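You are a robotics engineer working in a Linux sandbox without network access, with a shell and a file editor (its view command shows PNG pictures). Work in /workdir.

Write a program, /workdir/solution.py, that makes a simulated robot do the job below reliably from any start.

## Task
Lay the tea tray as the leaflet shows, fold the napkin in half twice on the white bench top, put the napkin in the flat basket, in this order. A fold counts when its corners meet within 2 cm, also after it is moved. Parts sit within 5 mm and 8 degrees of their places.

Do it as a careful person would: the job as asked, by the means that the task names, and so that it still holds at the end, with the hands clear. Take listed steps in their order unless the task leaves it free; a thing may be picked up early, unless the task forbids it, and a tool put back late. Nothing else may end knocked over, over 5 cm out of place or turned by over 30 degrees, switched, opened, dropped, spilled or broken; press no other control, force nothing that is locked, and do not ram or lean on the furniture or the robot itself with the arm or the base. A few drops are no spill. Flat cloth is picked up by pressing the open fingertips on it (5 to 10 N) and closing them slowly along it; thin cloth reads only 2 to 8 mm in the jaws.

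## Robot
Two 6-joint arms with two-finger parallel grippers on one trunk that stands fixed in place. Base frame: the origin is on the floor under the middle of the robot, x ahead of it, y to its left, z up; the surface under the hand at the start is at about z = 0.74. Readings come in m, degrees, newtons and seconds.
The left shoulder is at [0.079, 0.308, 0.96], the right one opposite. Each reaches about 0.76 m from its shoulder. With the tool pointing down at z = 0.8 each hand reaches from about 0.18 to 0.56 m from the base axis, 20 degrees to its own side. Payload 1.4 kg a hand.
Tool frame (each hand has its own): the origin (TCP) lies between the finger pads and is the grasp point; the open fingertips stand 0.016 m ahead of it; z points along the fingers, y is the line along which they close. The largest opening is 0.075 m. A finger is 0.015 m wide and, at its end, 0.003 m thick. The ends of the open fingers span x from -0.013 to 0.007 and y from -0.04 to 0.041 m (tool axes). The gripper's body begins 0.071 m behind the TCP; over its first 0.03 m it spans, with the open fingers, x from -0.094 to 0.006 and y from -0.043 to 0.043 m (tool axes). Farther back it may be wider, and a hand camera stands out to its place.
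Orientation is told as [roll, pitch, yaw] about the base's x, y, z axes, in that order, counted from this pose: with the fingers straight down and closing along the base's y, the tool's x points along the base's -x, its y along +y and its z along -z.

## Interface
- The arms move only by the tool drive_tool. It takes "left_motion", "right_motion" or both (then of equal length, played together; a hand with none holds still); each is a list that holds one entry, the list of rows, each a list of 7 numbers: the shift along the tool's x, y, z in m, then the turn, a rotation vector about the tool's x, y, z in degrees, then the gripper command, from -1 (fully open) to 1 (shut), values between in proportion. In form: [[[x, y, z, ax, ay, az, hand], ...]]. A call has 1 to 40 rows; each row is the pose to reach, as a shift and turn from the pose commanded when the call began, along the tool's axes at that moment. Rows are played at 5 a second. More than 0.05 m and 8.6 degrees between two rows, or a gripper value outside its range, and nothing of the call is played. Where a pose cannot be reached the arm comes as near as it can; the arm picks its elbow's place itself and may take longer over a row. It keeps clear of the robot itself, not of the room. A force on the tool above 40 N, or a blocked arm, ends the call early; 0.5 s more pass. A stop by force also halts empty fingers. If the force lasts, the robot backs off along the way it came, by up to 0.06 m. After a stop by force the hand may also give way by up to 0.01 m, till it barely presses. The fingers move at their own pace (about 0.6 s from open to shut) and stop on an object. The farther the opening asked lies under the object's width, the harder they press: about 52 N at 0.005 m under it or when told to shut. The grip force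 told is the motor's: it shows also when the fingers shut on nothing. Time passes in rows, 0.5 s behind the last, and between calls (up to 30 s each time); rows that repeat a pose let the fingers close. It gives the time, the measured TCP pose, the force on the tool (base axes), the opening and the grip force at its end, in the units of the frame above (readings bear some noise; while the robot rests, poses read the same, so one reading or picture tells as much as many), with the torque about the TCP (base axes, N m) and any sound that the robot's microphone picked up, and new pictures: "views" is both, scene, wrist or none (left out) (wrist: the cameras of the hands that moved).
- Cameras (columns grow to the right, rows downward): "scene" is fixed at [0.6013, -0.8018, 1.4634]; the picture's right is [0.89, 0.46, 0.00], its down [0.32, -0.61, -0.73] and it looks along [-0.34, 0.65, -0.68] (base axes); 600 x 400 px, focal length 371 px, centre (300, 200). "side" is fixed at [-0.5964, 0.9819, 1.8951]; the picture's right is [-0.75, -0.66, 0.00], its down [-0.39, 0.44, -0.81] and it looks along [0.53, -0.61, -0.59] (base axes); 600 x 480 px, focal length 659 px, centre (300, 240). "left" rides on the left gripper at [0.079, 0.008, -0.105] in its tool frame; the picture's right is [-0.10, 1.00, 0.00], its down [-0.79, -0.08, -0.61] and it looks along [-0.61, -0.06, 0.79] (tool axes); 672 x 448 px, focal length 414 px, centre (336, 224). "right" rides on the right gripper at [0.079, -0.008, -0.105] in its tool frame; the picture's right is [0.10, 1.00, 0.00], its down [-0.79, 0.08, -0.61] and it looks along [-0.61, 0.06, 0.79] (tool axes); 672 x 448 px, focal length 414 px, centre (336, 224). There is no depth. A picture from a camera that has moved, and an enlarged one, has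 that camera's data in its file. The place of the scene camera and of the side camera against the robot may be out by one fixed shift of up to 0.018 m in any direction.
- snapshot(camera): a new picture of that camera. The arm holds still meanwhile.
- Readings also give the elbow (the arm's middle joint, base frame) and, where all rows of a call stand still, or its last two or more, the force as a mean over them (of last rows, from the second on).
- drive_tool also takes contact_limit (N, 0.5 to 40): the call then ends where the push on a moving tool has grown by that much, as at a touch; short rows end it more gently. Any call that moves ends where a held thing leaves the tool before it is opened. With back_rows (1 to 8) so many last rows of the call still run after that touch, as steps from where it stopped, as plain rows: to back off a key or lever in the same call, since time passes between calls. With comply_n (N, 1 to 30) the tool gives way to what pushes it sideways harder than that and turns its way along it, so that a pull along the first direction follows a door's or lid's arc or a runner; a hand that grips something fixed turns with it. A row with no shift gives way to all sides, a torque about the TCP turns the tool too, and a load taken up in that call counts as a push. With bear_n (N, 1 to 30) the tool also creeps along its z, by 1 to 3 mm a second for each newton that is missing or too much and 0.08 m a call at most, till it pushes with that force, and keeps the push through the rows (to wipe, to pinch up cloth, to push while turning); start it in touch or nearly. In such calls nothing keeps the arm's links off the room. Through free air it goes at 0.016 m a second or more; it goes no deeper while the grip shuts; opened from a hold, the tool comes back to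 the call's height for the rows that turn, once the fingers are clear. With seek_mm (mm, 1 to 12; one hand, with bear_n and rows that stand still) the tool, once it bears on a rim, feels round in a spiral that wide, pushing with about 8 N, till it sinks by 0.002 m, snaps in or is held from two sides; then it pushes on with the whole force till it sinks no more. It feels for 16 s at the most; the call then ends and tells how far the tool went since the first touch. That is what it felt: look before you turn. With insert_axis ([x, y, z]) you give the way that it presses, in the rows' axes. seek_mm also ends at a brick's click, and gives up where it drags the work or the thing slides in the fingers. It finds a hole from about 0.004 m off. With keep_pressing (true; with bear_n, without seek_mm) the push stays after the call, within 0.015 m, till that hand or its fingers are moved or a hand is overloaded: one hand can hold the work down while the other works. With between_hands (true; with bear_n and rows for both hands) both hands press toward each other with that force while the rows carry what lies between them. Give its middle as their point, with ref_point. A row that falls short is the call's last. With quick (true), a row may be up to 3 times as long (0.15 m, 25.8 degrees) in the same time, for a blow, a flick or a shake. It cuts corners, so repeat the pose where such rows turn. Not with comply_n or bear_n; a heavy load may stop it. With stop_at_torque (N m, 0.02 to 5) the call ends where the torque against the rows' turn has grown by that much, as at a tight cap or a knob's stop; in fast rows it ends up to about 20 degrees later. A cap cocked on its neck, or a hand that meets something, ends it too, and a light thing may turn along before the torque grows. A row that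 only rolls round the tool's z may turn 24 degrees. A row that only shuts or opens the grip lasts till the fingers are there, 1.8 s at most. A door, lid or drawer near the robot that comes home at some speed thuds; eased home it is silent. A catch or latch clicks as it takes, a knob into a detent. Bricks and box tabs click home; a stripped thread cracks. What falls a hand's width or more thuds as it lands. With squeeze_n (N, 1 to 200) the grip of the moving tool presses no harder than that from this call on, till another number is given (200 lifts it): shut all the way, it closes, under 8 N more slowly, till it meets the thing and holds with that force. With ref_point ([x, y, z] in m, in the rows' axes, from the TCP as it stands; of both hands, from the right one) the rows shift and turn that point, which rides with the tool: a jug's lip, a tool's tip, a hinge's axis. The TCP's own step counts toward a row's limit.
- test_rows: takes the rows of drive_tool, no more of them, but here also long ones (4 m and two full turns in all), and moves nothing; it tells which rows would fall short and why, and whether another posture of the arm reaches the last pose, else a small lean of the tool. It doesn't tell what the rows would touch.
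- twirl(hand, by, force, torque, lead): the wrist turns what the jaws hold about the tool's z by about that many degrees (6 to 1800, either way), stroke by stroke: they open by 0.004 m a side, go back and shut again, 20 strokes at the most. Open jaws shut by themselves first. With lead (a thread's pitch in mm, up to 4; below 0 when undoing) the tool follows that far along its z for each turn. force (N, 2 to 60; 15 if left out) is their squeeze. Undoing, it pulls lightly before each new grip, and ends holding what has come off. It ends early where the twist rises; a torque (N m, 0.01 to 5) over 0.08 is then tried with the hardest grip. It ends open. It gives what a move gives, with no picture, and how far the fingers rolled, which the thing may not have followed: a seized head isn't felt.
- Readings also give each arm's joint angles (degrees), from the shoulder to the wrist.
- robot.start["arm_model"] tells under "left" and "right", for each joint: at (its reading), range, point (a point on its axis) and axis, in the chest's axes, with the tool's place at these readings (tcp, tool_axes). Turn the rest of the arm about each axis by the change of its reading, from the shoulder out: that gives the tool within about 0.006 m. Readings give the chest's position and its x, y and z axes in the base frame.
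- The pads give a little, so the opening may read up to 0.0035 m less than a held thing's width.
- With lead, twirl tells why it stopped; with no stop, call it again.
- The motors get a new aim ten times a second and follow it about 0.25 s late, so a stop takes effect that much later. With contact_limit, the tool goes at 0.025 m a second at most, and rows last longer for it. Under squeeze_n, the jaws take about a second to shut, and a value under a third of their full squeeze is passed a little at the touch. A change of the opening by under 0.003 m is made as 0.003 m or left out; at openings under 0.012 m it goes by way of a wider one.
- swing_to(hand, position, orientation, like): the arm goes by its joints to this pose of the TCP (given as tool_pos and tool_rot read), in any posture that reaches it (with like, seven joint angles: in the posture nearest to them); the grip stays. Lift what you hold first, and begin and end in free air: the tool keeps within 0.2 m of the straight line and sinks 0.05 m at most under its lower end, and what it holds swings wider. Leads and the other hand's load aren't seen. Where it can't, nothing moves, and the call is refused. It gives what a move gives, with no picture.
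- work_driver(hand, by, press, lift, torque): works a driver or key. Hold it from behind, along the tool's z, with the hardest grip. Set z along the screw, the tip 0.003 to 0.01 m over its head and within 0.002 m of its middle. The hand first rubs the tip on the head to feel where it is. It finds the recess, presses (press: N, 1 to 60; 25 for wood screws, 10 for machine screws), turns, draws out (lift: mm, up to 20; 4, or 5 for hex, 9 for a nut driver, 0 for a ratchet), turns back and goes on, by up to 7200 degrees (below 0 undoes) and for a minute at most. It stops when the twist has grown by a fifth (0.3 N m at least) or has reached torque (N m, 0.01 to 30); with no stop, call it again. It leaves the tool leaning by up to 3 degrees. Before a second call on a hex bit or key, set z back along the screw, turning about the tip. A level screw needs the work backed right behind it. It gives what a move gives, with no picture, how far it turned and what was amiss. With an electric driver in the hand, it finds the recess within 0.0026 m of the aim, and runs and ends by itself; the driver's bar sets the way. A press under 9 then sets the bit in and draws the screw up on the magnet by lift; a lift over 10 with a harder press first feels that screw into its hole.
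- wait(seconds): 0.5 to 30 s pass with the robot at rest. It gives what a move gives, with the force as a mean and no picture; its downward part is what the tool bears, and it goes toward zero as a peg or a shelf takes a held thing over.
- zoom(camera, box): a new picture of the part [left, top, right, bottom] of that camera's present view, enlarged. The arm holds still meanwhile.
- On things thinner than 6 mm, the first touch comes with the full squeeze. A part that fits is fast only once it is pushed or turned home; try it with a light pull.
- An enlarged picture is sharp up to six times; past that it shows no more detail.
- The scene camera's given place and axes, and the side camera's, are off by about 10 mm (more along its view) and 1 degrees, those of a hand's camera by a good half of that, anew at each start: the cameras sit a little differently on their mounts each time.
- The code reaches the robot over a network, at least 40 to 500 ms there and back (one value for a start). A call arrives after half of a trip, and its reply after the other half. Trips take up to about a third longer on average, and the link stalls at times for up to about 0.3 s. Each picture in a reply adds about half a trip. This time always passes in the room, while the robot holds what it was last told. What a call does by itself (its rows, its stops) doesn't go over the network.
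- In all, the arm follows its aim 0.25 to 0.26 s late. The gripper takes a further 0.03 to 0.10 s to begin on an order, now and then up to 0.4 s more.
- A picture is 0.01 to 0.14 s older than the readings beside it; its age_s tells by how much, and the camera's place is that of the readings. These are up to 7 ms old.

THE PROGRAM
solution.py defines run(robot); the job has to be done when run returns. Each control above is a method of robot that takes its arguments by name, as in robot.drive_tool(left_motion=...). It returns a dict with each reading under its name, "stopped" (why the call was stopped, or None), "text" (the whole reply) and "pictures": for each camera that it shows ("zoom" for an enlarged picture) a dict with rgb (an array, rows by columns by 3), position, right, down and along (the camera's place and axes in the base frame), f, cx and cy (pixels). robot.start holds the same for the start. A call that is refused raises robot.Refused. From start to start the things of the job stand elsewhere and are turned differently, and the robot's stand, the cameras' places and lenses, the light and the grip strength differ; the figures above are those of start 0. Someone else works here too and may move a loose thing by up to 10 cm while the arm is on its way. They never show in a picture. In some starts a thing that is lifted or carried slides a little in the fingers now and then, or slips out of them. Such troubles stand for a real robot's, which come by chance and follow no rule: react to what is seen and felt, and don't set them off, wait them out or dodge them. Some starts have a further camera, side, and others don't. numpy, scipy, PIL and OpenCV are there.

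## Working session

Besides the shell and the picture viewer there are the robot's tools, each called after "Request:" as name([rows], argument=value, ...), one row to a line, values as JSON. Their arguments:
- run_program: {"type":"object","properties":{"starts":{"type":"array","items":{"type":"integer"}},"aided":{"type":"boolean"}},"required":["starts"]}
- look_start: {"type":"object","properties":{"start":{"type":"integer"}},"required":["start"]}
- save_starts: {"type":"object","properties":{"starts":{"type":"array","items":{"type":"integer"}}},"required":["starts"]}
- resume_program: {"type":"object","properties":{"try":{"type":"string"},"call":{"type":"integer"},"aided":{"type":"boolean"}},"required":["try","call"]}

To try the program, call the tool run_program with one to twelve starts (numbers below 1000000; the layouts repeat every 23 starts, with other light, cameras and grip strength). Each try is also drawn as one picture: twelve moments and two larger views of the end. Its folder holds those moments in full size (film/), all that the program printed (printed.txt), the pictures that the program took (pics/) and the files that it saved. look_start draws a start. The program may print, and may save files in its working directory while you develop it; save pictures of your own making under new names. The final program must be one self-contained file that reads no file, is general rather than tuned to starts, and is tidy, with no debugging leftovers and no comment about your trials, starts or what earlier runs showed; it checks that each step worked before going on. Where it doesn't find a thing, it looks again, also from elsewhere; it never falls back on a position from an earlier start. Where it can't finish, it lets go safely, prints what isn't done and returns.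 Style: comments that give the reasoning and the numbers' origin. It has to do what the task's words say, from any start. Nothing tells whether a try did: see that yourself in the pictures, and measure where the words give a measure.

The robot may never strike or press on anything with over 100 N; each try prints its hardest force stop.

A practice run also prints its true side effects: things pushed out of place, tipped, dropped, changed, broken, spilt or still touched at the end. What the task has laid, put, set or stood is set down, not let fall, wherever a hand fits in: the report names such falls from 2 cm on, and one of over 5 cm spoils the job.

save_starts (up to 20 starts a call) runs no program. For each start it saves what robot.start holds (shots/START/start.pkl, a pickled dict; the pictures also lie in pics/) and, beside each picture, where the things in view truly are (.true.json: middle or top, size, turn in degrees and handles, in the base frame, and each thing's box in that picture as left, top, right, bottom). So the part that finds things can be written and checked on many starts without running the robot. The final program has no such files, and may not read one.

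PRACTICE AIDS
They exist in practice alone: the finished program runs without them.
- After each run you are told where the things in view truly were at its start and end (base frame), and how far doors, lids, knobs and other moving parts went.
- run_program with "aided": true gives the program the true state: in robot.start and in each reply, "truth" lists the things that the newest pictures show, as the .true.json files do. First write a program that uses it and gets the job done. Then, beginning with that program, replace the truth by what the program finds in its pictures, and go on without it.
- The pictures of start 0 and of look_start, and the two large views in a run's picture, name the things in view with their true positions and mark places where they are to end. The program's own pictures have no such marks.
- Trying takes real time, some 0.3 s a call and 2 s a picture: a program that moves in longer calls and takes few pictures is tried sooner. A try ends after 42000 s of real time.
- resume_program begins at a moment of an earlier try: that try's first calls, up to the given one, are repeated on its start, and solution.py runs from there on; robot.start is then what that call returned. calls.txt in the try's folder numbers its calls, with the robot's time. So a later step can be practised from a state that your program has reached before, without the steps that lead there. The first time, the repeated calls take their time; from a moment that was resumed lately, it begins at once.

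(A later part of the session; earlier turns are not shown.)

```bash
cd /workdir && cat exp/grip.py exp/fold.py exp/tools.py exp/nap.py exp/devlog.py
```

```text
class Grip(namedtuple('Grip', 'arm tips way lean tilt spin')):
    """way: compass direction; lean: fingers toward way; tilt: fingers to the left of it; spin about the fingers, +-90 deg closes along way"""
    @property
    def axes(self):
        return about_z(self.way) @ turn([0, -self.lean, 0]) @ turn([self.tilt, 0, 0]) @ FINGERS_DOWN @ about_z(self.spin)
    @property
    def upper(self):
        return about_z(self.way) @ turn([0, -self.lean, 0])[:, 0]
    def shifted(self, by):
        return self._replace(tips=self.tips + by)
    def opened(self, gap):
        """the lower (rear) fingertip stays"""
        return self.shifted(gap / 2 * self.upper)
    def backed(self, by):
        return self.shifted(-by * self.axes[:, 2])
    def posture(self, seed=None):
        axes = self.axes
        return self.arm.solve(self.tips - FINGERTIP * axes[:, 2], axes, seed)
    def reached(self, seed=None):
        """leans outward as far as reach demands"""
        across = flat(self.arm.bearing(self.tips)[0] - np.pi / 2)
        for lean in rad(np.arange(0, 25, 2)):
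            axes = turn(lean * across) @ self.axes
            q = self.arm.solve(self.tips - FINGERTIP * axes[:, 2], axes, seed)
            if q is not None and q[2] > rad(33): return q
        return self.posture(seed)
def grip(arm, tips, way, lean, tilt, spin):
    return Grip(arm, tips, way, *rad([lean, tilt, spin]))
def move_pinches(room, stages, step=0.015, gaps=None, count=None, **options):
    tracks = {g.arm: [g.arm.goal] for g in stages[0]}
    for before, after in zip(stages, stages[1:]):
        rows = count or 1 + int(max(max(np.linalg.norm(b.tips - a.tips) / step, np.linalg.norm(turn_of(b.axes @ a.axes.T)) / rad(6)) for a, b in zip(before, after)))
        for (a, b), t in product(zip(before, after), np.arange(1, rows + 1) / rows):
            tracks[a.arm].append(Grip(a.arm, *(x + t * (y - x) for x, y in zip(a[1:], b[1:]))).reached(tracks[a.arm][-1]))
            if tracks[a.arm][-1] is None:
                raise Trouble(f'the {a.arm.side} arm does not reach that far')
    return room.body.play({arm: track[1:] for arm, track in tracks.items()}, gaps, cloth=True, **options)
def rep(s,ps): trace(s,*[x for p in ps for x in (p.arm.side[0],((p.arm.tips()-p.tips)@about_z(p.way)*1e3).round(1),p.arm.force[2],p.arm.gap)])
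WHY=[]
def plan(room, styles, least=.008):
    """styles: for each arm a list of (cost, stations); a station is (gap, grips to choose from)"""
    gauges={a:room.gauge(a,alone=True) for a in room.body.arms}; memo={}
    def fit(gap,g):
        key=(g.arm,gap,*np.round(np.r_[g.tips,g[2:]],4))
        if key not in memo:
            q=g.posture(); memo[key]=q is not None and q[2]>rad(36) and abs(q[5])<rad(112) and gauges[g.arm](q,gap)>.003 and (g,arm_balls(g.arm,q,gap))
        return memo[key]
    def track(stations):
        found=[]
        for k,(gap,options) in enumerate(stations):
            found.append(next(filter(None,(fit(gap,g) for g in options)),None))
            if not found[-1]: WHY.append((options[0].arm.side[0],k)); return None
        return found
    ways=[]
    for style in styles:
        ways.append(list(islice(((c,t) for c,st in sorted(style,key=lambda o:o[0]) for t in [track(st)] if t),8)))
        if not ways[-1]: return None
    best,low=None,np.inf
    for choice in sorted(product(*ways),key=lambda ch:sum(c for c,_ in ch)):
        cost=sum(c for c,_ in choice)
        if cost>low: break
        stages=list(zip(*(t for _,t in choice))); space=min(between(s[0][1],s[1][1]) for s in stages) if len(choice)>1 else 1
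        if space>least and cost+2500*max(0,.02-space)<low: best,low=[[g for g,_ in s] for s in stages],cost+2500*max(0,.02-space); plan.space=space
    if not best: WHY.append(('both',0))
    return best
class Strip(namedtuple('Strip','middle way')):
    """way: from the crease to the hems; along: to the left of it"""
    def at(self,along,across,z): return at_height(self.middle+along*flat(self.way+np.pi/2)+across*flat(self.way),BENCH+z)
LAY=[(.205,.145),(.195,.127),(.11,.121),(.07,.10),(.035,.07),(.012,.035),(0,.01)]
def first_fold(room,napkin,strip):
    def style(arm,tilt,spin):
        def station(s,across,z,gap=0.): return gap,[grip(arm,s.at(.122*arm.sign,across,z),s.way,lean,tilt,spin) for lean in ((0,12,-12,24,-24,34) if z>.04 else (0,))]
        over=Strip(strip.at(0,LAY[0][0]-.055,0),strip.way); half=Strip((over.middle+napkin.middle)/2,(strip.way+napkin.way)/2)
        return abs(tilt)+20*(spin*arm.sign<0),[station(napkin,0,.001,.055),station(napkin,0,.07,.055),station(napkin,0,.145),station(half,0,.145)]+[station(strip,a-.055,z) for a,z in LAY]+[station(strip,-.077,.007,.04)]
    return plan(room,[[style(a,-t*np.sign(s),s) for t in range(-8,41,8) for s in (90,-90)] for a in room.body.arms])
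class Flap(namedtuple('Flap','corner way mirror')):
    """u runs along the crease from the end that is lifted, v from the crease toward the hems (way); mirror 1: u is left of v. mm, degrees"""
    def at(self,u,v,z): return at_height(self.corner+(u*self.mirror*flat(self.way+np.pi/2)+v*flat(self.way))/1e3,BENCH+z/1e3)
    def grip(self,arm,u,v,z,way,lean,tilt,spin): m=self.mirror; return grip(arm,self.at(u,v,z),self.way+m*rad(way),lean,m*tilt,m*spin)
    @property
    def u(self): return self.mirror*flat(self.way+np.pi/2)
    @property
    def v(self): return flat(self.way)
def flap_of(strip,m=1): return Flap(strip.at(-.152*m,-.073,0),strip.way,m)
FLIP_A=[(90,42,100,-25,50,0),(125,22,100,-8,55,-10),(175,18,92,0,55,-30),(220,16,66,0,52,-55),(255,16,42,0,48,-75),(283,16,24,0,45,-90)]
FLIP_B=[(62,122,55,40),(115,126,92,25),(172,128,92,10),(219,128,65,0),(254,128,38,0),(282,128,16,0)]
def second_fold(room,f,fin=(70,62,96),bite=(30,118,14)):
    A,B=room.body.arms[::f.mirror]
    def tube(way,tilt,last):
        low=f.grip(A,19,11,3,way,20,-tilt,90); op=low.shifted(.007*UP)
        st=[(.04,[op.shifted(-.02*f.v)]),(.04,[op]),(0.,[f.grip(A,28,20,45,way-10,35,-tilt*.8,65)]),(0.,[f.grip(A,50,45,80,-25,45,-10,35)])]+[(0.,[f.grip(A,*fin,w,l,0,0) for w,l in((-45,45),(-45,55),(-30,45))])]*3
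        st+=[(0.,[f.grip(A,u,v,z,w,l+d,last*-s/90,s) for d in (0,-10)]) for u,v,z,w,l,s in FLIP_A]
        return abs(way)+tilt/2+abs(last)/2,st+[(.03,[st[-1][1][0].opened(.03).shifted(-.03*f.v+.006*UP)])]
    def hem(way,lean,spin,tilt):
        g=f.grip(B,*bite,way,lean,0,spin); out=g.shifted(-.04*f.u+.015*UP)
        st=[(.064,[out.shifted(.05*UP-.02*f.u)])]*5+[(.064,[out]),(.064,[g])]
        st+=[(0.,[f.grip(B,u,v,z,90,l+d,-tilt,spin) for d in (0,10,20,30,38) if l+d<50]) for u,v,z,l in FLIP_B]
        return abs(way-90)/2+abs(lean-40)+abs(spin-140)/2+abs(tilt)/2,st+[(.04,[x.shifted(.02*f.u+.015*f.v) for x in st[-1][1]])]
    st=plan(room,[[tube(w,t,l) for w in(0,-15) for t in (12,25,35) for l in (0,-12,12)],[hem(w,l,s,t) for w in (90,70) for l in (40,28) for s in (140,120) for t in (0,12,24)]])
    return st
def free_room(room,middle,ang,half,near):
    t=np.linspace(-1,1,25); P=np.vstack([np.c_[t,0*t+s][:,::w] for s in(-1,1) for w in(-1,1)])*half@about_z(ang)[:2,:2].T+middle[:2]; P=np.insert(P,2,BENCH,axis=1)
    gaps=[(abs(m.local(P)[:,:2])-h).max(axis=1).min() for m,h in((room.tray,TRAY_HALF),(room.basket,BASKET_HALF))]
    gaps+=[cdist(P[:,:2],p.at(p.kind.shape.skin[::5])[:,:2]).min() for p in room.parts]
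    return min(*gaps,P[:,0].min()-near+.015)
def strips(room,napkin):
    out=[]
    for x,y,way in product(np.arange(.40,.50,.015),np.arange(-.16,.11,.015),rad([0,-8,-16,-24,-32,8,16])):
        s=Strip(np.array([x,y,BENCH]),way); free=min(free_room(room,s.middle,way,np.array([.08,.152]),0),free_room(room,s.at(0,.1,0),way,np.array([.05,.152]),0)+.01)
        if free>.008: out.append((abs(x-.435)+.5*abs(y+.02+.12*-way)+.1*abs(way+.12)+2*max(0,.035-free),s))
    return [s for _,s in sorted(out,key=lambda o:o[0])]
def rep(s,ps): trace(s,*[x for p in ps for x in (p.arm.side[0],int(round(np.degrees(p.tilt))),((p.arm.tips()-p.tips)@np.c_[np.cross(p.inward,UP),p.inward,UP]*1e3).round(1),'roll %.1f'%np.degrees(np.arcsin(p.arm.pose()[1][:,1]@UP*np.sign(p.arm.pose()[1][:,1]@p.inward))),p.arm.force[2],p.arm.gap)])
def raised(ps,by): return [p.shifted(by*UP) for p in ps]
def move(room,stages,*a,**k):
    if not move_pinches(room,stages,*a,**k): trace('stopped',LOG[0].last['stopped']); raise Trouble('stopped')
    return stages[-1]
def descend(room,ps):
    room.body.settle([p.arm for p in ps],.001,3); move(room,[raised(ps,.012),raised(ps,-.004)],.004)
def approach(room,ps,gap,down=True):
    B=room.body; up=raised(ps,.05)
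    if len(ps)==1: room.park(B.other(ps[0].arm))
    order=sorted(up,key=lambda p:-room.gauge(p.arm)(p.posture(),gap))
    if len(ps)>1 and room.gauge(order[0].arm)(order[0].posture(),gap)<.015: room.park(order[1].arm)
    for p in order:
        if not room.go(p.arm,p.posture(),gap): raise Trouble('no way to hover')
    move(room,[up,raised(ps,.012)],.012)
    if down: descend(room,ps)
def bear(room,ps,force,pushes=None):
    """press; the goal's height follows the reading"""
    pushes=pushes or {p.arm:0. for p in ps}
    for k in range(4):
        if k and all(abs(p.arm.force[2]-force)<2 for p in ps): break
        level=[p._replace(tips=at_height(p.tips,p.arm.tips()[2]-.001)) for p in ps]
        more={p.arm:float(np.clip(pushes[p.arm]+force-p.arm.force[2],0,20)) for p in ps}
        n=4+int(max(abs(more[a]-pushes[a]) for a in more)>6)
        drags={p.arm:p.arm.drag for p in ps}
        for p in level: p.arm.goal=p.posture(p.arm.goal)
        move(room,[level,level],count=n,pushes={a:np.r_[np.linspace(pushes[a],more[a],n-1)[1:],more[a],more[a]] for a in more},squeeze_n=200)
        ps,pushes=level,more
    return [p._replace(tips=at_height(p.tips,p.arm.tips()[2]-.001)) for p in ps],pushes
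def ease_off(room,ps,pushes):
    move(room,[ps,ps],count=3,pushes={a:v*np.array([.66,.33,0]) for a,v in pushes.items()},squeeze_n=200)
    room.floor={**getattr(room,'floor',{}),**{p.arm:p.arm.tips()[2]-.001 for p in ps}}
    return move(room,[ps,raised(ps,.012)],.004)
def nip(room,ps,force,squeeze=30):
    for _ in range(3):
        ps,pushes=bear(room,ps,force); rep('press',ps)
        if move_pinches(room,[ps,ps],count=1,gaps={p.arm:0 for p in ps},pushes=pushes,squeeze_n=squeeze) and move_pinches(room,[ps,ps],count=3,pushes=pushes,squeeze_n=200): break
        for p in ps: p.arm.jaws=max(p.arm.gap,0)
        rep('halt',ps)
    rep('shut',ps); ps=ease_off(room,ps,pushes); trace('up',[p.arm.gap for p in ps]); return ps
def pinch_up(room,ps,gap,force=10,squeeze=30):
    approach(room,ps,gap); return nip(room,ps,force,squeeze)
def plough(room,ps,gap,force=9,style='step',step=.0022,most=10,share=1.):
    """ps: tips midway between the open fingers"""
    ps=[p._replace(roll=np.arcsin(step/gap)) for p in ps]; approach(room,ps,gap); ps,pushes=bear(room,ps,force); rep('press',ps); start=ps
    def at(g):
        roll=min(np.arcsin(step/max(g,.008)),rad(most))
        return [p._replace(roll=roll,tips=p.tips+share*(gap-g)/2*p.inward+(g*np.sin(roll)-step)/2*UP) for p in start]
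    if style=='step':
        now=gap
        for _ in range(4):
            gs=np.linspace(now,.013,max(2,int((now-.013)/.004)+1))
            if now<.016 or move_pinches(room,[at(g) for g in gs],count=1,gaps={p.arm:np.r_[gs[1:]] for p in ps},pushes=pushes): break
            now=max(p.arm.gap for p in ps); rep('halt',ps); pushes=bear(room,at(now),force)[1]
        rep('13',at(.013)); nap(LOG[0],'ploughed')
        move(room,[at(.013),at(.004)],count=1,gaps={p.arm:0 for p in ps},pushes=pushes,squeeze_n=30)
    else:
        gs=np.r_[np.linspace(gap,.004,4),.004,.004]
        move(room,[at(g) for g in gs],count=1,gaps={p.arm:[gap,0,0,0,0] for p in ps},pushes=pushes,squeeze_n=30)
    ps=at(.004); rep('shut',ps); ps=ease_off(room,ps,pushes); trace('up',[p.arm.gap for p in ps]); return ps

FREE=(0,12,-12,24,-24,34,-34)
def plan(room,marks,half,gap,limit=113):
    """marks: (middle with height, angle, rolls); constant tilts"""
    arms=room.body.arms; G={a:room.gauge(a,alone=True) for a in arms}; memo={}
    def way(a,tilt,side):
        if (a,tilt,side) not in memo:
            found=[]; last=0
            for k,(mid,ang,rolls) in enumerate(marks):
                for roll in sorted(rolls,key=lambda r:abs(r-rolls[0])+abs(r-last)*.5):
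                    p=Pinch(a,mid+a.sign*half*flat(ang+np.pi/2),ang-side*np.pi/2,side,rad(tilt),rad(roll)); q=p.posture()
                    if q is not None and q[2]>rad(38) and abs(q[5])<rad(limit) and G[a](q,gap if k==0 else 0.)>.003: found.append((p,arm_balls(a,q,gap if k==0 else .03))); last=roll; break
                else: found=None; break
            memo[a,tilt,side]=found
        return memo[a,tilt,side]
    for sides,t in product(((1,-1),(1,1),(-1,-1))[:1 if half<.08 else 3],sorted(product((0,8,16,24,32,40),repeat=2),key=lambda t:np.hypot(*t))):
        if half<.08 and sum(t)<40: continue
        if any(abs(wrapped(ang-s*np.pi/2-a.bearing(mid+a.sign*half*flat(ang+np.pi/2))[0]))>rad(140) for a,s in zip(arms,sides) for mid,ang,_ in marks): continue
        l=way(arms[0],t[0],sides[0]); r=l and way(arms[1],t[1],sides[1])
        if r and min(between(x[1],y[1]) for x,y in zip(l,r))>.01: return [(x[0],y[0]) for x,y in zip(l,r)]
def floored(room,st): return [[p.shifted((room.floor[p.arm]-BENCH)*UP) for p in ps] for ps in st]
def lay_marks(middle,ang,d,L=.133):
    u=d*flat(ang); end=middle+(L-.076)*u
    return [(at_height(end-a*u,BENCH+z),ang,FREE if z>.03 else (0,)) for a,z in [(L+.034,L+.014),(L+.019,L+.004),(L-.006,L-.006),(L-.041,L-.034),(.025,.045),(.01,.018),(0,.01)]]
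def free_room(room,middle,ang,half,near):
    t=np.linspace(-1,1,25); P=np.vstack([np.c_[t,0*t+s][:,::w] for s in(-1,1) for w in(-1,1)])*half@about_z(ang)[:2,:2].T+middle[:2]; P=np.insert(P,2,BENCH,axis=1)
    gaps=[(abs(m.local(P)[:,:2])-h).max(axis=1).min() for m,h in((room.tray,TRAY_HALF),(room.basket,BASKET_HALF))]
    gaps+=[cdist(P[:,:2],p.at(p.kind.shape.skin[::5])[:,:2]).min() for p in room.parts]
    return min(*gaps,P[:,0].min()-near+.015)
def end_mark(middle,ang,inside=.017):
    a2=ang-np.sign(ang)*np.pi/2; return at_height(middle-(.152-inside)*flat(a2),BENCH+.001),a2,(2,)
def plan_first(room,centre,ang0,half,ds=(-1,)):
    options=[(np.array([x,y,BENCH]),rad(al)*s) for al in(45,50,55,60,70) for s in(1,-1) for x in np.arange(.345,.44,.015) for y in centre[1]+np.arange(-.08,.081,.02)]
    options=[(abs(m[0]-.38)+.4*abs(m[1]+.04*np.sign(a))+.1*abs(abs(a)-rad(50+120*abs(centre[1])))+2*max(0,.03-s),m,a) for m,a in options for s in [free_room(room,m,a,np.array([.08,.152]),min(.235,centre[0]-.16))] if s>.008]
    for k,(_,m,a) in enumerate(sorted(options,key=lambda o:o[0])[:120]):
        if not all(plan(room,[(m+[x,y,.001],a-np.sign(a)*rad(90+2),(0,))],.055,.064,111) for x,y in((.012,.012),(.012,-.012),(-.012,0))): continue
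        for d in ds:
            lay=lay_marks(m,a,d); top=at_height(centre,lay[0][0][2]); off=(lay[-1][0]+.022*d*flat(a),a,(0,)); first=(at_height(centre,BENCH+.001),ang0,(0,))
            if not plan(room,[first,off,lay[0]],half,.055): continue
            st=plan(room,[first,(at_height(centre,BENCH+.07),ang0,FREE)]+[(top+t*(lay[0][0]-top),ang0+t*(a-ang0),FREE) for t in(0,.5)]+lay+[off],half,.055)
            if st: trace('FIRST',m,round(np.degrees(a)),d,k,[p.side for p in st[0]],[round(np.degrees(p.tilt)) for p in st[0]]); return st[:-1],m,a,d
    raise Trouble('no plan')
def let_go(room,ps,u,level,gap=.04,forward=.02):
    low=[p._replace(tips=at_height(p.tips,room.floor[p.arm]+level)) for p in ps]; move(room,[ps,low],.004)
    wide=[p.shifted((gap/2*np.cos(p.roll))*u+gap/2*abs(np.sin(p.roll))*UP) for p in low] if forward<=.02 else [p.shifted(gap/2*abs(np.sin(p.roll))*UP-gap/2*np.cos(p.roll)*u*.0) for p in low]
    gs=np.linspace(.012,gap,max(2,int(gap/.007))); move(room,[low,wide],count=len(gs),gaps={p.arm:gs for p in ps})
    if forward>.02: nap(LOG[0],'open'); wide=move(room,[wide,[p.shifted(forward*u) for p in wide]],.008)
    return move(room,[wide,raised(wide,.025)],.008)

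def fingertip(room,arm,spot,u,reach=.03):
    G=room.gauge(arm,alone=True); home=heading(u)-arm.sign*np.pi/2*np.sign(u[0])
    for swing,tilt in sorted(product(range(-90,91,15),range(0,41,8)),key=lambda o:abs(o[0])+2*o[1]):
        p=Pinch(arm,spot,wrapped(home+rad(swing)),1,rad(tilt),0.); qs=[p.shifted(s).posture() for s in(reach*u,-reach*u,.06*UP)]
        if all(q is not None and q[2]>rad(44) and abs(q[5])<rad(110) and G(q,0.)>.003 for q in qs): return p
    raise Trouble('no fingertip')
def state(robot,label,way=0.):
    C=nap(robot); t=[t for t in robot.last['truth'] if t['name']=='napkin'][0]
    trace(label,*[np.round((C[i]-C[0])@about_z(way)*1e3).astype(int) for i in (3,2,1)],'max %d top %d open %.2f'%(cdist(C,C).max()*1e3,(t['top_z']-BENCH)*1e3,t['lies_open']),(C[0]*1e3).round()); return C
def picture(robot,tag,at,arm=None):
    robot.tag=tag
    if arm: robot.snapshot(camera=arm.side)
    else: shot(robot,at,50)
    robot.tag=''
def jaws(room,before,after,first,last,**k):
    """change the opening in step with a move"""
    n=max(2,int(abs(last-first)/.008)+1); ts=np.linspace(0,1,n+1); k0=0
    at=lambda t:[Grip(a.arm,*(x+t*(y-x) for x,y in zip(a[1:],b[1:]))) for a,b in zip(before,after)]
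    for _ in range(4):
        gs=first+ts[k0+1:]*(last-first)
        if move_pinches(room,[at(t) for t in ts[k0:]],count=1,gaps={g.arm:gs for g in before},**k): break
        trace('halt',LOG[0].last['stopped'][:30]); k0=int(np.clip(round((before[0].arm.gap-first)/(last-first)*n),0,n-1))
    return after
def shut(room,g,gap,to):
    jaws(room,[g],[to],gap,.012); move_pinches(room,[[to],[to]],count=1,gaps={g.arm:0},squeeze_n=30); move_pinches(room,[[to],[to]],count=2,squeeze_n=200)
def hover(room,g,gap):
    if not room.go(g.arm,g.posture(),gap): raise Trouble('no way to hover')
def touch(room,g,gap):
    """the level at which this hand's lower fingertip reads on the bench; g is the open hand with that tip 2 mm up"""
    up=g.shifted(.04*UP); hover(room,up,gap); near=g.shifted(.008*UP); move(room,[[up],[near]],.012); room.body.settle([g.arm],.001,3)
    move(room,[[near],[g.shifted(-.008*UP)],[g.shifted(-.008*UP)]],.004); level=g.arm.tips()[2]-g.tips[2]+.002; trace('touch',g.arm.side,'%.1f'%(level*1e3),g.arm.force[2]); return level
def wedge(room,out,inn,gap,back):
    level=touch(room,out,gap); low=[g.shifted((level-.0035)*UP) for g in (out,inn)]; move(room,[[out.shifted(-.008*UP)],[low[0]],[low[1]]],.006); rep('wedged',low[1:])
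    to=inn.shifted(level*UP-back*flat(inn.way)); shut(room,low[1],gap,to); return to,level
def strip_now(robot):
    C=nap(robot); u=unit(at_height(C[[0,3]].mean(0)-C[[1,2]].mean(0),0)); v=np.cross(u,UP); return Strip(at_height(C.mean(0)-.075*v,BENCH),heading(v))
def tell(robot,s,label):
    """corners in the strip's frame: u from the right end, v from the nose"""
    C=nap(robot); L=(C-s.at(-.152,-.073,0))@np.c_[flat(s.way+np.pi/2),flat(s.way),UP]*1e3
    trace(label,*[f'{k}'+str(L[i].round().astype(int).tolist()).replace(' ','') for k,i in (('bR',1),('tR',2),('bL',0),('tL',3))],*['%.1f'%(a.gap*1e3) for a in ROOM[0].body.arms]); return C
ROOM=[None]
def guarded(body):
    def run(robot):
        robot,room,n=setup(robot); ROOM[0]=room
        try: body(robot,room,n)
        except Trouble as e:
            import traceback; trace('GAVE UP',e,[f.name+str(f.lineno) for f in traceback.extract_tb(e.__traceback__)])
        except Exception:
            import traceback; trace(traceback.format_exc()); print('CRASH')
        finally: save_room(robot,room)
    return run
def tube_grip(room,out,op,gap):
    """out: open hand beside the crease, op: over it; lower tip 3 mm up"""
    B=room.body; lv=touch(room,out.shifted(-.001*UP),gap); out,op=out.shifted(lv*UP),op.shifted(lv*UP)
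    move(room,[[out.shifted(-.01*UP)],[out.shifted(.022*UP)],[op.shifted(.022*UP)],[op]],.008); B.settle([op.arm],.001,3)
    g=op.shifted(-gap/2*np.sin(op.lean)*UP); shut(room,op,gap,g); return g,lv
def centre_fold(robot,room,st,strip):
    C0=nap(robot); ps=pinch_up(room,st[0],.055); C=nap(robot); v=unit(C0[3]-C0[0])
    trace('draw',[int(round((C[i]-C0[i])@v*1e3*s)) for i,s in((0,1),(3,-1),(1,1),(2,-1))])
    st=floored(room,st); move(room,[ps]+st[1:5],.014); move(room,[st[4]]*2,count=6)
    move(room,st[4:-1],.012); low=[g._replace(tips=at_height(g.tips,room.floor[g.arm]+.007)) for g in st[-2]]; move(room,[st[-2],low],.004)
    wide=jaws(room,low,[g.opened(-.04) for g in low],.005,.04); move(room,[wide,raised(wide,.05)],.01)
import os,re
def setup(robot):
    n=re.search(r'start(\d+)',os.getcwd()).group(1)
    if 'arm_model' not in robot.start or 'scene' not in robot.start.get('pictures',{}):
        first=pickle.load(open(f'/workdir/runs/{FIRST_RUN}_start{n}/log.pkl','rb'))['start']
        now={**first,**robot.start,'pictures':first['pictures']}; robot=LOG[0]=Logged(robot); robot.start=robot.last=now; things=first['truth']
        B=Body(type('R',(),{'start':first})); B.robot=robot
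        for a in B.arms: a.read(now); a.jaws=a.gap
    else:
        robot=LOG[0]=Logged(robot); B=Body(robot); things=robot.start['truth']
    room=Room(B); c=CALS[n]
    for a in B.arms:
        o,sh,m,r=map(np.array,c[a.side]); a.offset,a.shift,a.mount,a.mount_axes=o,sh,m,turn(r); B.renew_aim(a)
    room.tray,room.basket=Tray(*c['marks'][0]),Basket(*c['marks'][1]); room.unknown=0; room.leaflet=Leaflet([.69,0,BENCH],0.,1.)
    K={'small cup':CUP,'tea tin':TIN,'tea strainer':STRAINER,'teapot lid':LID,'clay teapot':TEAPOT}
    for t in things:
        if t['name'] in K:
            p=at_height(t['centre'],BENCH); R=about_z(rad(t['yaw']))
            room.parts.append(Part(K[t['name']],p-R@[.022,.0145,0]*(t['name']=='clay teapot'),R))
    return robot,room,n
FIRST_RUN='031'
def nap(robot,label=''):
    for t in robot.last.get('truth',[]):
        if t['name']=='napkin':
            C=np.array(t['own_corners']); d=lambda i,j:((C[i]-C[j])*1e3@about_z(getattr(nap,'ang',0.))).round().astype(int)[:2].tolist()
            if label: trace('NAP',label,'top %d'%((t['top_z']-BENCH)*1e3),'open',t['lies_open'],'x',d(3,0),d(2,1),'y',d(0,1),d(3,2),'max %d'%(cdist(C,C).max()*1e3),'z',((C[:,2]-BENCH)*1e3).round().astype(int))
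            return C
def shot(robot,at,half=55):
    p=robot.start['pictures']['scene']; l=np.array([p['right'],p['down'],p['along']])@(at-p['position']); u=np.array([p['cx'],p['cy']])+p['f']*l[:2]/l[2]
    robot.zoom(camera='scene',box=[int(u[0]-1.5*half),int(u[1]-half),int(u[0]+1.5*half),int(u[1]+half)])
import pickle, time
class Logged:
    """dev only: records every call"""
    def __init__(s,robot):
        s.__dict__.update(r=robot,start=robot.start,Refused=robot.Refused,log=[],tag='',last=robot.start,truth={})
    def __getattr__(s,n):
        f=getattr(s.r,n)
        def call(**k):
            r=f(**k)
            if 'clock' in r: s.last=r
            rec={a:b for a,b in r.items() if a!='pictures'}
            rec['pictures']={c:dict({a:b for a,b in p.items() if a!='rgb'},png=cv2.imencode('.png',np.asarray(p['rgb']))[1]) for c,p in r.get('pictures',{}).items()}
            s.log.append(dict(n=len(s.log)+1,call=n,args=k,tag=s.tag,r=rec))
            return r
        return call
    def extra(s): return [l for l in s.last['text'].split('\n') if not l.startswith(('left_','right_','chest','clock','left joints','right joints'))]
    def save(s,**k): pickle.dump(dict(start=s.start,log=s.log,**k),open('log.pkl','wb'))
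LOG=[None]
def trace(*a):
    r=LOG[0]; print(len(r.log) if r else '',*[np.array2string(x,precision=3,suppress_small=True,separator=',').replace(' ','') if isinstance(x,np.ndarray) else x for x in a],file=TRACE)
    if r and a[0] in('HOP',): r.tag=a[1]
import sys,io
TRACE=open('trace.txt','w',buffering=1)

def save_room(robot,room):
    robot.save(cal={a.side:(a.offset,a.shift,a.mount,a.mount_axes) for a in room.body.arms},marks=[t and (*t.place[:2],t.yaw) for t in (room.tray,room.basket)])
```

```bash
cd /workdir && cat exp/za.py; cat t45.py; cat t64.py
```

```text
STARTS='100 101 102 103 104 106 107 108 109 111 112 0 2 6 8 11 14 15 18 19 20 21'.split()
def jaw(g):
    y=g.axes[:,1]; return y*np.sign(y[2])
def first_fold(room,napkin,strip,last=35):
    def style(arm,tilt,spin):
        def station(s,across,z,gap=0.,leans=(0,)): return gap,[grip(arm,s.at(.122*arm.sign,across,z),s.way,lean,tilt,spin) for lean in leans]
        over=Strip(strip.at(0,LAY[0][0]-.055,0),strip.way); half=Strip((over.middle+napkin.middle)/2,(strip.way+napkin.way)/2); air=(0,12,-12,24,-24,34)
        st=[station(napkin,0,.001,.055),station(napkin,0,.07,.055,air),station(napkin,0,.145,0,air),station(half,0,.145,0,air)]
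        st+=[station(strip,a-.055,z,0,sorted(air,key=lambda l:abs(l-last*(z<.09))) if z>.04 else (last,last*.7)) for a,z in LAY]
        return abs(tilt)+20*(spin*arm.sign<0),st+[station(strip,-.077,.012,.04,(last,last*.7))]
    return plan(room,[[style(a,-t*np.sign(s),s) for t in range(-8,41,8) for s in (90,-90)] for a in room.body.arms])
def centre_fold(robot,room,st,strip):
    ps=pinch_up(room,st[0],.055); st=floored(room,st); move(room,[ps]+st[1:5],.014); move(room,[st[4]]*2,count=6)
    move(room,st[4:-1],.012); low=[g._replace(tips=at_height(g.tips,room.floor[g.arm]+.006)) for g in st[-2]]; move(room,[st[-2],low],.004)
    wide=jaws(room,low,[g.opened(.016) for g in low],.004,.016); move(room,[wide,[g.backed(.04) for g in wide]],.008)
HANG=[(40,200,0),(20,305,0),(28,283,.3),(45,275,.6),(110,245,1),(165,200,1),(200,165,1),(215,147,.8)]
BACK=[(172,132),(132,97),(100,59),(79,29)]
def second_fold(room,f,knob,shift=0):
    A,B=room.body.arms[::f.mirror]
    def tube(w0,tilt,last):
        op=f.grip(A,19,13,10,w0,20,-tilt,90); fin=[f.grip(A,68,58,96,w,l,0,0) for w,l in((-45,45),(-45,55),(-30,45),(-30,55))]
        st=[(.04,[op.shifted(-.02*f.v)]),(.04,[op]),(0.,[f.grip(A,28,20,45,w0-10,35,-tilt*.8,65)]),(0.,[f.grip(A,50,43,80,-25,45,-tilt/2,35)])]+[(0.,fin)]*4
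        st+=[(0.,[f.grip(A,45,25,110,w,l,0,0) for w,l in((-25,50),(-10,50),(-25,40))])]
        st+=[(0.,[f.grip(A,u+shift,18,z,w,l,0,-knob*k) for w in(-5,-20,10) for l in (55,45,65)]) for u,z,k in HANG]
        st+=[(0.,[f.grip(A,u+shift,17,z,w,l+c,0,last*s) for w in (0,-15) for c in (0,-10,-20)]) for (u,z),l,s in zip(BACK,(55,52,48,45),(0,.45,.8,1))]
        return abs(w0)+abs(tilt)+(85-last)/2,st+[(.02,[g.shifted(-.035*f.v+.006*UP) for g in st[-1][1]])]
    def hem(w0,lean,spin,way):
        g=f.grip(B,33,112,19,w0,lean,0,spin); out=g.shifted(-.045*f.u+.015*UP)
        st=[(.064,[out.shifted(.05*UP-.02*f.u)])]*5+[(.064,[out]),(.064,[g]),(0.,[g])]
        st+=[(0.,[f.grip(B,35,120,70,90,l,-t,120) for t in (0,12,24) for l in (30,40,50)])]
        st+=[(0.,[f.grip(B,u+shift,122,z,90,l,-t,s) for s in(100,115) for t in (0,12,24) for l in (15,25,35,45,55)]) for u,z,_ in HANG]
        st+=[(0.,[f.grip(B,u+shift,122,z-8*k,90+k*(way-90),l+c,-t,100-10*k) for t in (0,12,24) for c in (0,10,-10)]) for (u,z),l,k in zip(BACK,(32,42,50,55),(.25,.55,.85,1))]
        return abs(w0-90)/2+abs(lean-45)+abs(spin-130)/2+abs(way-75),st+[st[-1]]
    return plan(room,[[tube(w,t,l) for l in (85,65) for w in(0,-15) for t in (0,12,-10)],[hem(w,l,130,e) for w in (90,70) for l in (45,35) for e in (75,60,90)]])
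ORDER=[2,1,0,3]
def tell(robot,f,label):
    """L1..L4 in the flap's frame"""
    C=nap(robot)[ORDER]; L=(C-f.at(0,0,0))@np.c_[f.u,f.v,UP]*1e3
    trace(label,*[str(l.round().astype(int).tolist()).replace(' ','') for l in L],*['%.1f'%(a.gap*1e3) for a in ROOM[0].body.arms]); return C
def layers(robot,label,way):
    """L1..L4 against their mean: x toward the open end, y toward the hems"""
    C=nap(robot)[ORDER]; L=(C-C.mean(0))@np.c_[flat(way+np.pi/2),flat(way),UP]*1e3
    trace(label,*[str(l.round().astype(int).tolist()).replace(' ','') for l in L],'max %d'%(cdist(C,C).max()*1e3),*['%.1f'%(a.gap*1e3) for a in ROOM[0].body.arms]); return C
def fold2(robot,room,f,st,shift):
    B=room.body; A,H=B.arms[::f.mirror]; d=lambda g:np.degrees(g[3:]).round().astype(int); F=np.c_[f.u,f.v,UP]*1e3
    trace('SECOND',shift,f.corner,'A',d(st[0][0]),d(st[14][0]),d(st[-2][0]),'B',d(st[6][1]),d(st[14][1]),d(st[-2][1]),'sp %d'%(plan.space*1e3))
    room.park(H)
    for deeper,lean in ((0,20),(.007,10)):
        a,lv=tube_grip(room,*[g.shifted(deeper*f.v-(.002+.0035*(lean<20))*UP*k)._replace(lean=rad(lean)) for k,g in enumerate((st[0][0],st[1][0]))],.04)
        if A.gap>.0008: break
        trace('empty'); jaws(room,[a],[a.opened(.04)],.004,.04); move(room,[[a.opened(.04)],[a.opened(.04).shifted(.04*UP)]])
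    else: raise Trouble('empty')
    st=[[x.shifted(lv*UP),y.shifted((room.floor[H]-BENCH+.001)*UP)] for x,y in st]
    move(room,[[a]]+[x[:1] for x in st[2:5]],.012); B.settle([A],.002,2); C=tell(robot,f,'fin')
    by=(C[2:].mean(0)-f.at(3,127,4))*[1,1,.5]; by*=np.linalg.norm(by)<.04
    for k in range(4,8): st[k][1]=st[k][1].shifted(by)
    hover(room,st[4][1],.064); move(room,[st[4][1:],st[5][1:]],.012); B.settle([H],.0015,2); picture(robot,'enter',0,H); move(room,[st[5][1:],st[6][1:]],.008); B.settle([H],.0015,2)
    shut(room,st[6][1],.064,st[7][1]); tell(robot,f,'grip')
    lead=.01
    def led(k,lead):
        way=-UP if k<17 else unit(f.at(212+shift,0,0)-f.at(BACK[k-17][0]+shift,0,BACK[k-17][1]))
        return [st[k][0].shifted(lead/2*way),st[k][1].shifted(-lead/2*way)]
    hang=led(10,lead); move(room,st[7:9]+[led(9,lead),hang,hang],.014); C=tell(robot,f,'hang')
    trace('rel',*[((c-H.tips())@H.pose()[1]*1e3).round() for c in C[2:]])
    if max(np.linalg.norm(c-H.tips()) for c in C[2:])>.065: raise Trouble('no grip')
    lead+=np.clip((.14-(C[:2].mean(0)-f.at(0,0,0))@f.v)*.104/.29,-.025,.025); lower=[led(k,lead) for k in range(10,21)]
    move(room,[hang]+lower[:1]*3,.004); tell(robot,f,'square %d'%(lead*1e3)); picture(robot,'hang',f.at(20,70,130))
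    move(room,lower[:4],.012); tell(robot,f,'touch'); move(room,lower[3:7],.012); C=tell(robot,f,'apex'); picture(robot,'apex',f.at(110,70,50)); picture(robot,'apexB',0,H)
    local=(C[2:].mean(0)-H.tips())@H.pose()[1]; by=at_height(C[:2].mean(0)-f.at(60+shift,148,0),0); trace('aim',(by@F).round()[:2])
    rest=[lower[6]]+[[g.shifted(by) for g in gs] for gs in lower[7:]]
    move(room,rest[:3],.01); tell(robot,f,'mid'); picture(robot,'midB',0,H); move(room,rest[2:]+rest[-1:],.008); down=rest[-1]; layers(robot,'down',f.way); middle=f.at(135+shift,70,20)+by; picture(robot,'down',middle)
    a,=jaws(room,down[:1],[down[0].shifted(.008*jaw(down[0]))],.004,.02); out=a.shifted(-.035*f.v+.006*UP); move(room,[[a],[out]],.008); C=nap(robot)[ORDER]
    b=down[1]; W=flat(b.way); X=unit(at_height(b.axes[:,0]-b.axes[:,0]@W*W,0)); N=C[:2].mean(0)
    low=b._replace(tips=at_height(N-local[0]*X-local[2]*W,room.floor[H]+.009)); trace('aimB',((low.tips-b.tips)@F).round()); move(room,[[b],[low],[low]],.006); layers(robot,'low',f.way); picture(robot,'lowB',0,H)
    wide=low.opened(.016); jaws(room,[low],[wide],.004,.016); off=wide.backed(.05); move(room,[[wide],[off],[off.shifted(.03*UP)]],.008)
    room.park(H); C=layers(robot,'PACKET',f.way); picture(robot,'packet',middle); picture(robot,'packetA',0,A)
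def carry(robot,room,f):
    H=room.body.right; C=nap(robot); way0,u,v=f.way,f.u,f.v; k=room.basket; way=min(k.yaw+np.arange(-4,5)*np.pi/2,key=lambda t:abs(t-np.pi/2)); w=flat(way)
    nose=at_height(C.mean(0),BENCH)-.148*v+.074*u; entry=k.place+.135*w
    def style(tilt,skew):
        op=grip(H,nose+.013*v+.0105*UP,way0+rad(skew),20,tilt,90); st=[(.06,[op.shifted(-.02*v)]),(.06,[op]),(0.,[op.shifted(.022*UP-.015*v)._replace(lean=rad(l)) for l in (40,30,20)])]
        st.append((0.,[grip(H,at_height((nose+entry)/2-.015*v,BENCH+.045),(way0+way)/2+rad(skew),l,t,90) for t in (tilt/2,tilt) for l in (45,35,25)]))
        for a,z,leans in((.135,.055,(45,35,25)),(.08,.055,(45,35,25)),(0,.05,(40,30,20)),(-.05,.04,(30,20,10)),(-.064,.02,(30,20,10))):
            st.append((.03*(z<.021),[grip(H,at_height(k.place+a*w,BENCH+z),way+rad(skew),l,t,90) for t in (0,10,-10) for l in leans]))
        return abs(tilt)+skew,st
    st=plan(room,[[style(t,s) for t in (0,-10,-20,10,20) for s in (0,10,20,30,40,50)]]); st and trace('CARRY',np.degrees([st[0][0].way-way0,st[0][0].tilt]).round(),((nose-k.place)@about_z(way-np.pi/2)*1e3).round())
    if not st: raise Trouble('no carry %s'%WHY[-8:])
    a,lv=tube_grip(room,st[0][0],st[1][0],.06); st=[[g.shifted(lv*UP)] for g, in st]; layers(robot,'gripped',way0)
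    move(room,[[a],st[2]],.008); picture(robot,'held',nose+.06*v); picture(robot,'heldA',0,H)
    move(room,st[2:5],.01); layers(robot,'turned',way); picture(robot,'turned',k.place+.2*w)
    move(room,st[4:7],.012); layers(robot,'rim',way); picture(robot,'rim',k.place+.08*w); move(room,st[6:],.012); layers(robot,'in',way)
    jaws(room,st[-1],st[-1],.004,.03); move(room,[st[-1],[st[-1][0].backed(.05)]],.008); room.park(H); C=layers(robot,'BASKET',way); trace('at',((C.mean(0)-k.place)@about_z(way-np.pi/2)*1e3).round()); picture(robot,'basket',k.place)
def strips(room,napkin):
    out=[]
    for x,y,way in product(np.arange(.39,.52,.015),np.arange(-.22,.08,.015),rad([8,16,24,32,40])):
        s=Strip(np.array([x,y,BENCH]),way); free=min(free_room(room,s.middle,way,np.array([.08,.152]),.2),free_room(room,s.at(0,.1,0),way,np.array([.05,.152]),0)+.01)
        if free>.008: out.append((abs(x-.44)+.5*abs(y+.06)+.15*abs(way-.5)+2*max(0,.035-free),s))
    return [s for _,s in sorted(out,key=lambda o:o[0])]
@guarded
def run(robot,room,n):
    i=STARTS.index(n); knob=(0,40,75)[i%3]; C=nap(robot); napkin=Strip(C.mean(0),heading((C[[3,2]]-C[[0,1]]).mean(0)))
    def second(s): return next(((st,shift) for shift in (0,-30) for st in [second_fold(room,flap_of(s,-1),knob,shift)] if st),None)
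    for strip in strips(room,napkin)[:120]:
        st=first_fold(room,napkin,strip); two=st and second(strip)
        if two: break
    else: raise Trouble('no plan %s'%WHY[-12:])
    trace('FIRST',strip.middle,strip.way,knob); centre_fold(robot,room,st,strip); s=strip_now(robot); f=flap_of(s,-1); tell(robot,f,'F1')
    st=second(s)
    if not st:
        trace('moved plan'); st=[[g._replace(tips=s.middle+about_z(s.way-strip.way)@(g.tips-strip.middle),way=g.way+s.way-strip.way) for g in gs] for gs in two[0]],two[1]
    fold2(robot,room,f,*st); carry(robot,room,f)
import sys,os,time; from fake import *
exec(open('solution.py').read().replace("open('trace.txt','w',buffering=1)","None")); trace=lambda *a:None
def laid_room(n,cal='100'):
    st=load(n); T=truth(n)
    class B: pass
    B.arms=B.left,B.right=Arm(st,'left'),Arm(st,'right'); B.other=lambda a: B.arms[a is B.left]
    for a in B.arms:
        o,sh,m,r=map(np.array,CALS[cal][a.side]); a.offset,a.shift,a.mount,a.mount_axes=o,sh,m,turn(r)
    room=Room(B); room.unknown=0; room.leaflet=Leaflet([.72,0,BENCH],0.,1.); N={t['name']:t for t in T}
    room.tray,room.basket=(K(*N[k]['centre'][:2],rad(N[k]['yaw'])) for K,k in((Tray,'tea tray'),(Basket,'flat basket')))
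    for kind,xy in((TEAPOT,(-.045,.035)),(TIN,(.075,.05)),(CUP,(-.075,-.058)),(CUP,(0,-.058)),(CUP,(.075,-.058))):
        room.parts.append(Part(kind,at_height(room.tray.place+room.tray.axes@[*xy,0],TRAY_FLOOR),room.tray.axes))
    return room,np.array(N['napkin']['own_corners'])
if __name__=='__main__':
  for n in map(int,sys.argv[1].split(',')):
    room,C=laid_room(n); c=C.mean(0); print(n,c.round(2))
    for al in (40,50,60,75) if c[1]<.02 else (-40,-50,-60,-75):
      print(' al',al,' y',(c[1]+np.arange(.08,-.1,-.02)).round(2))
      for x in (.45,.425,.40):
        s=''
        for y in c[1]+np.arange(.08,-.1,-.02):
            m,a=np.array([x,y,BENCH]),rad(al)
            if free_room(room,m,a,np.array([.08,.152]),min(.235,c[0]-.16))<.005: s+='    #  '; continue
            s+='   '+'.2'[all(plan(room,[end_mark(m,a,i)],.056,.045,112) for i in(.015,.04))]+''.join('.+-'[d*bool(plan(room,[lay_marks(m,a,d)[i] for i in(-1,0)]+[(at_height(c,BENCH+.001),0.,(0,))],.122,0.))] for d in(1,-1))+' '
        print('  ',x,s)
import sys,os,time; from fake import *
src=open('solution.py').read().replace("open('trace.txt','w',buffering=1)","None").replace("for t in (0,12,-10)],","for t in TILTS],"); exec(src); trace=lambda *a:None
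exec(open('t45.py').read().split('trace=lambda *a:None\n')[1].split("if __name__")[0])
TILTS=eval(sys.argv[2])
for n in map(int,sys.argv[1].split(',')):
    room,C=laid_room(n); t0=time.time(); napkin=Strip(C.mean(0),heading((C[[3,2]]-C[[0,1]]).mean(0))); WHY.clear(); S=strips(room,napkin); ok=None
    for k,strip in enumerate(S[:60]):
        two=second_fold(room,flap_of(strip,-1),40,0); st=two and first_fold(room,napkin,strip)
        if st: ok=1; break
    from collections import Counter
    print(n,'nap',napkin.middle[:2].round(2),'tray',room.tray.place[:2].round(2),'bask',room.basket.place[:2].round(2),len(S),k,ok and (strip.middle[:2].round(3).tolist(),int(np.degrees(strip.way)),int(plan.space*1e3),np.degrees(two[0][0][2:]).round().tolist(),np.degrees(two[6][1][2:]).round().tolist()),'' if ok and k<3 else Counter(WHY).most_common(4),'%ds'%(time.time()-t0),flush=True)
```

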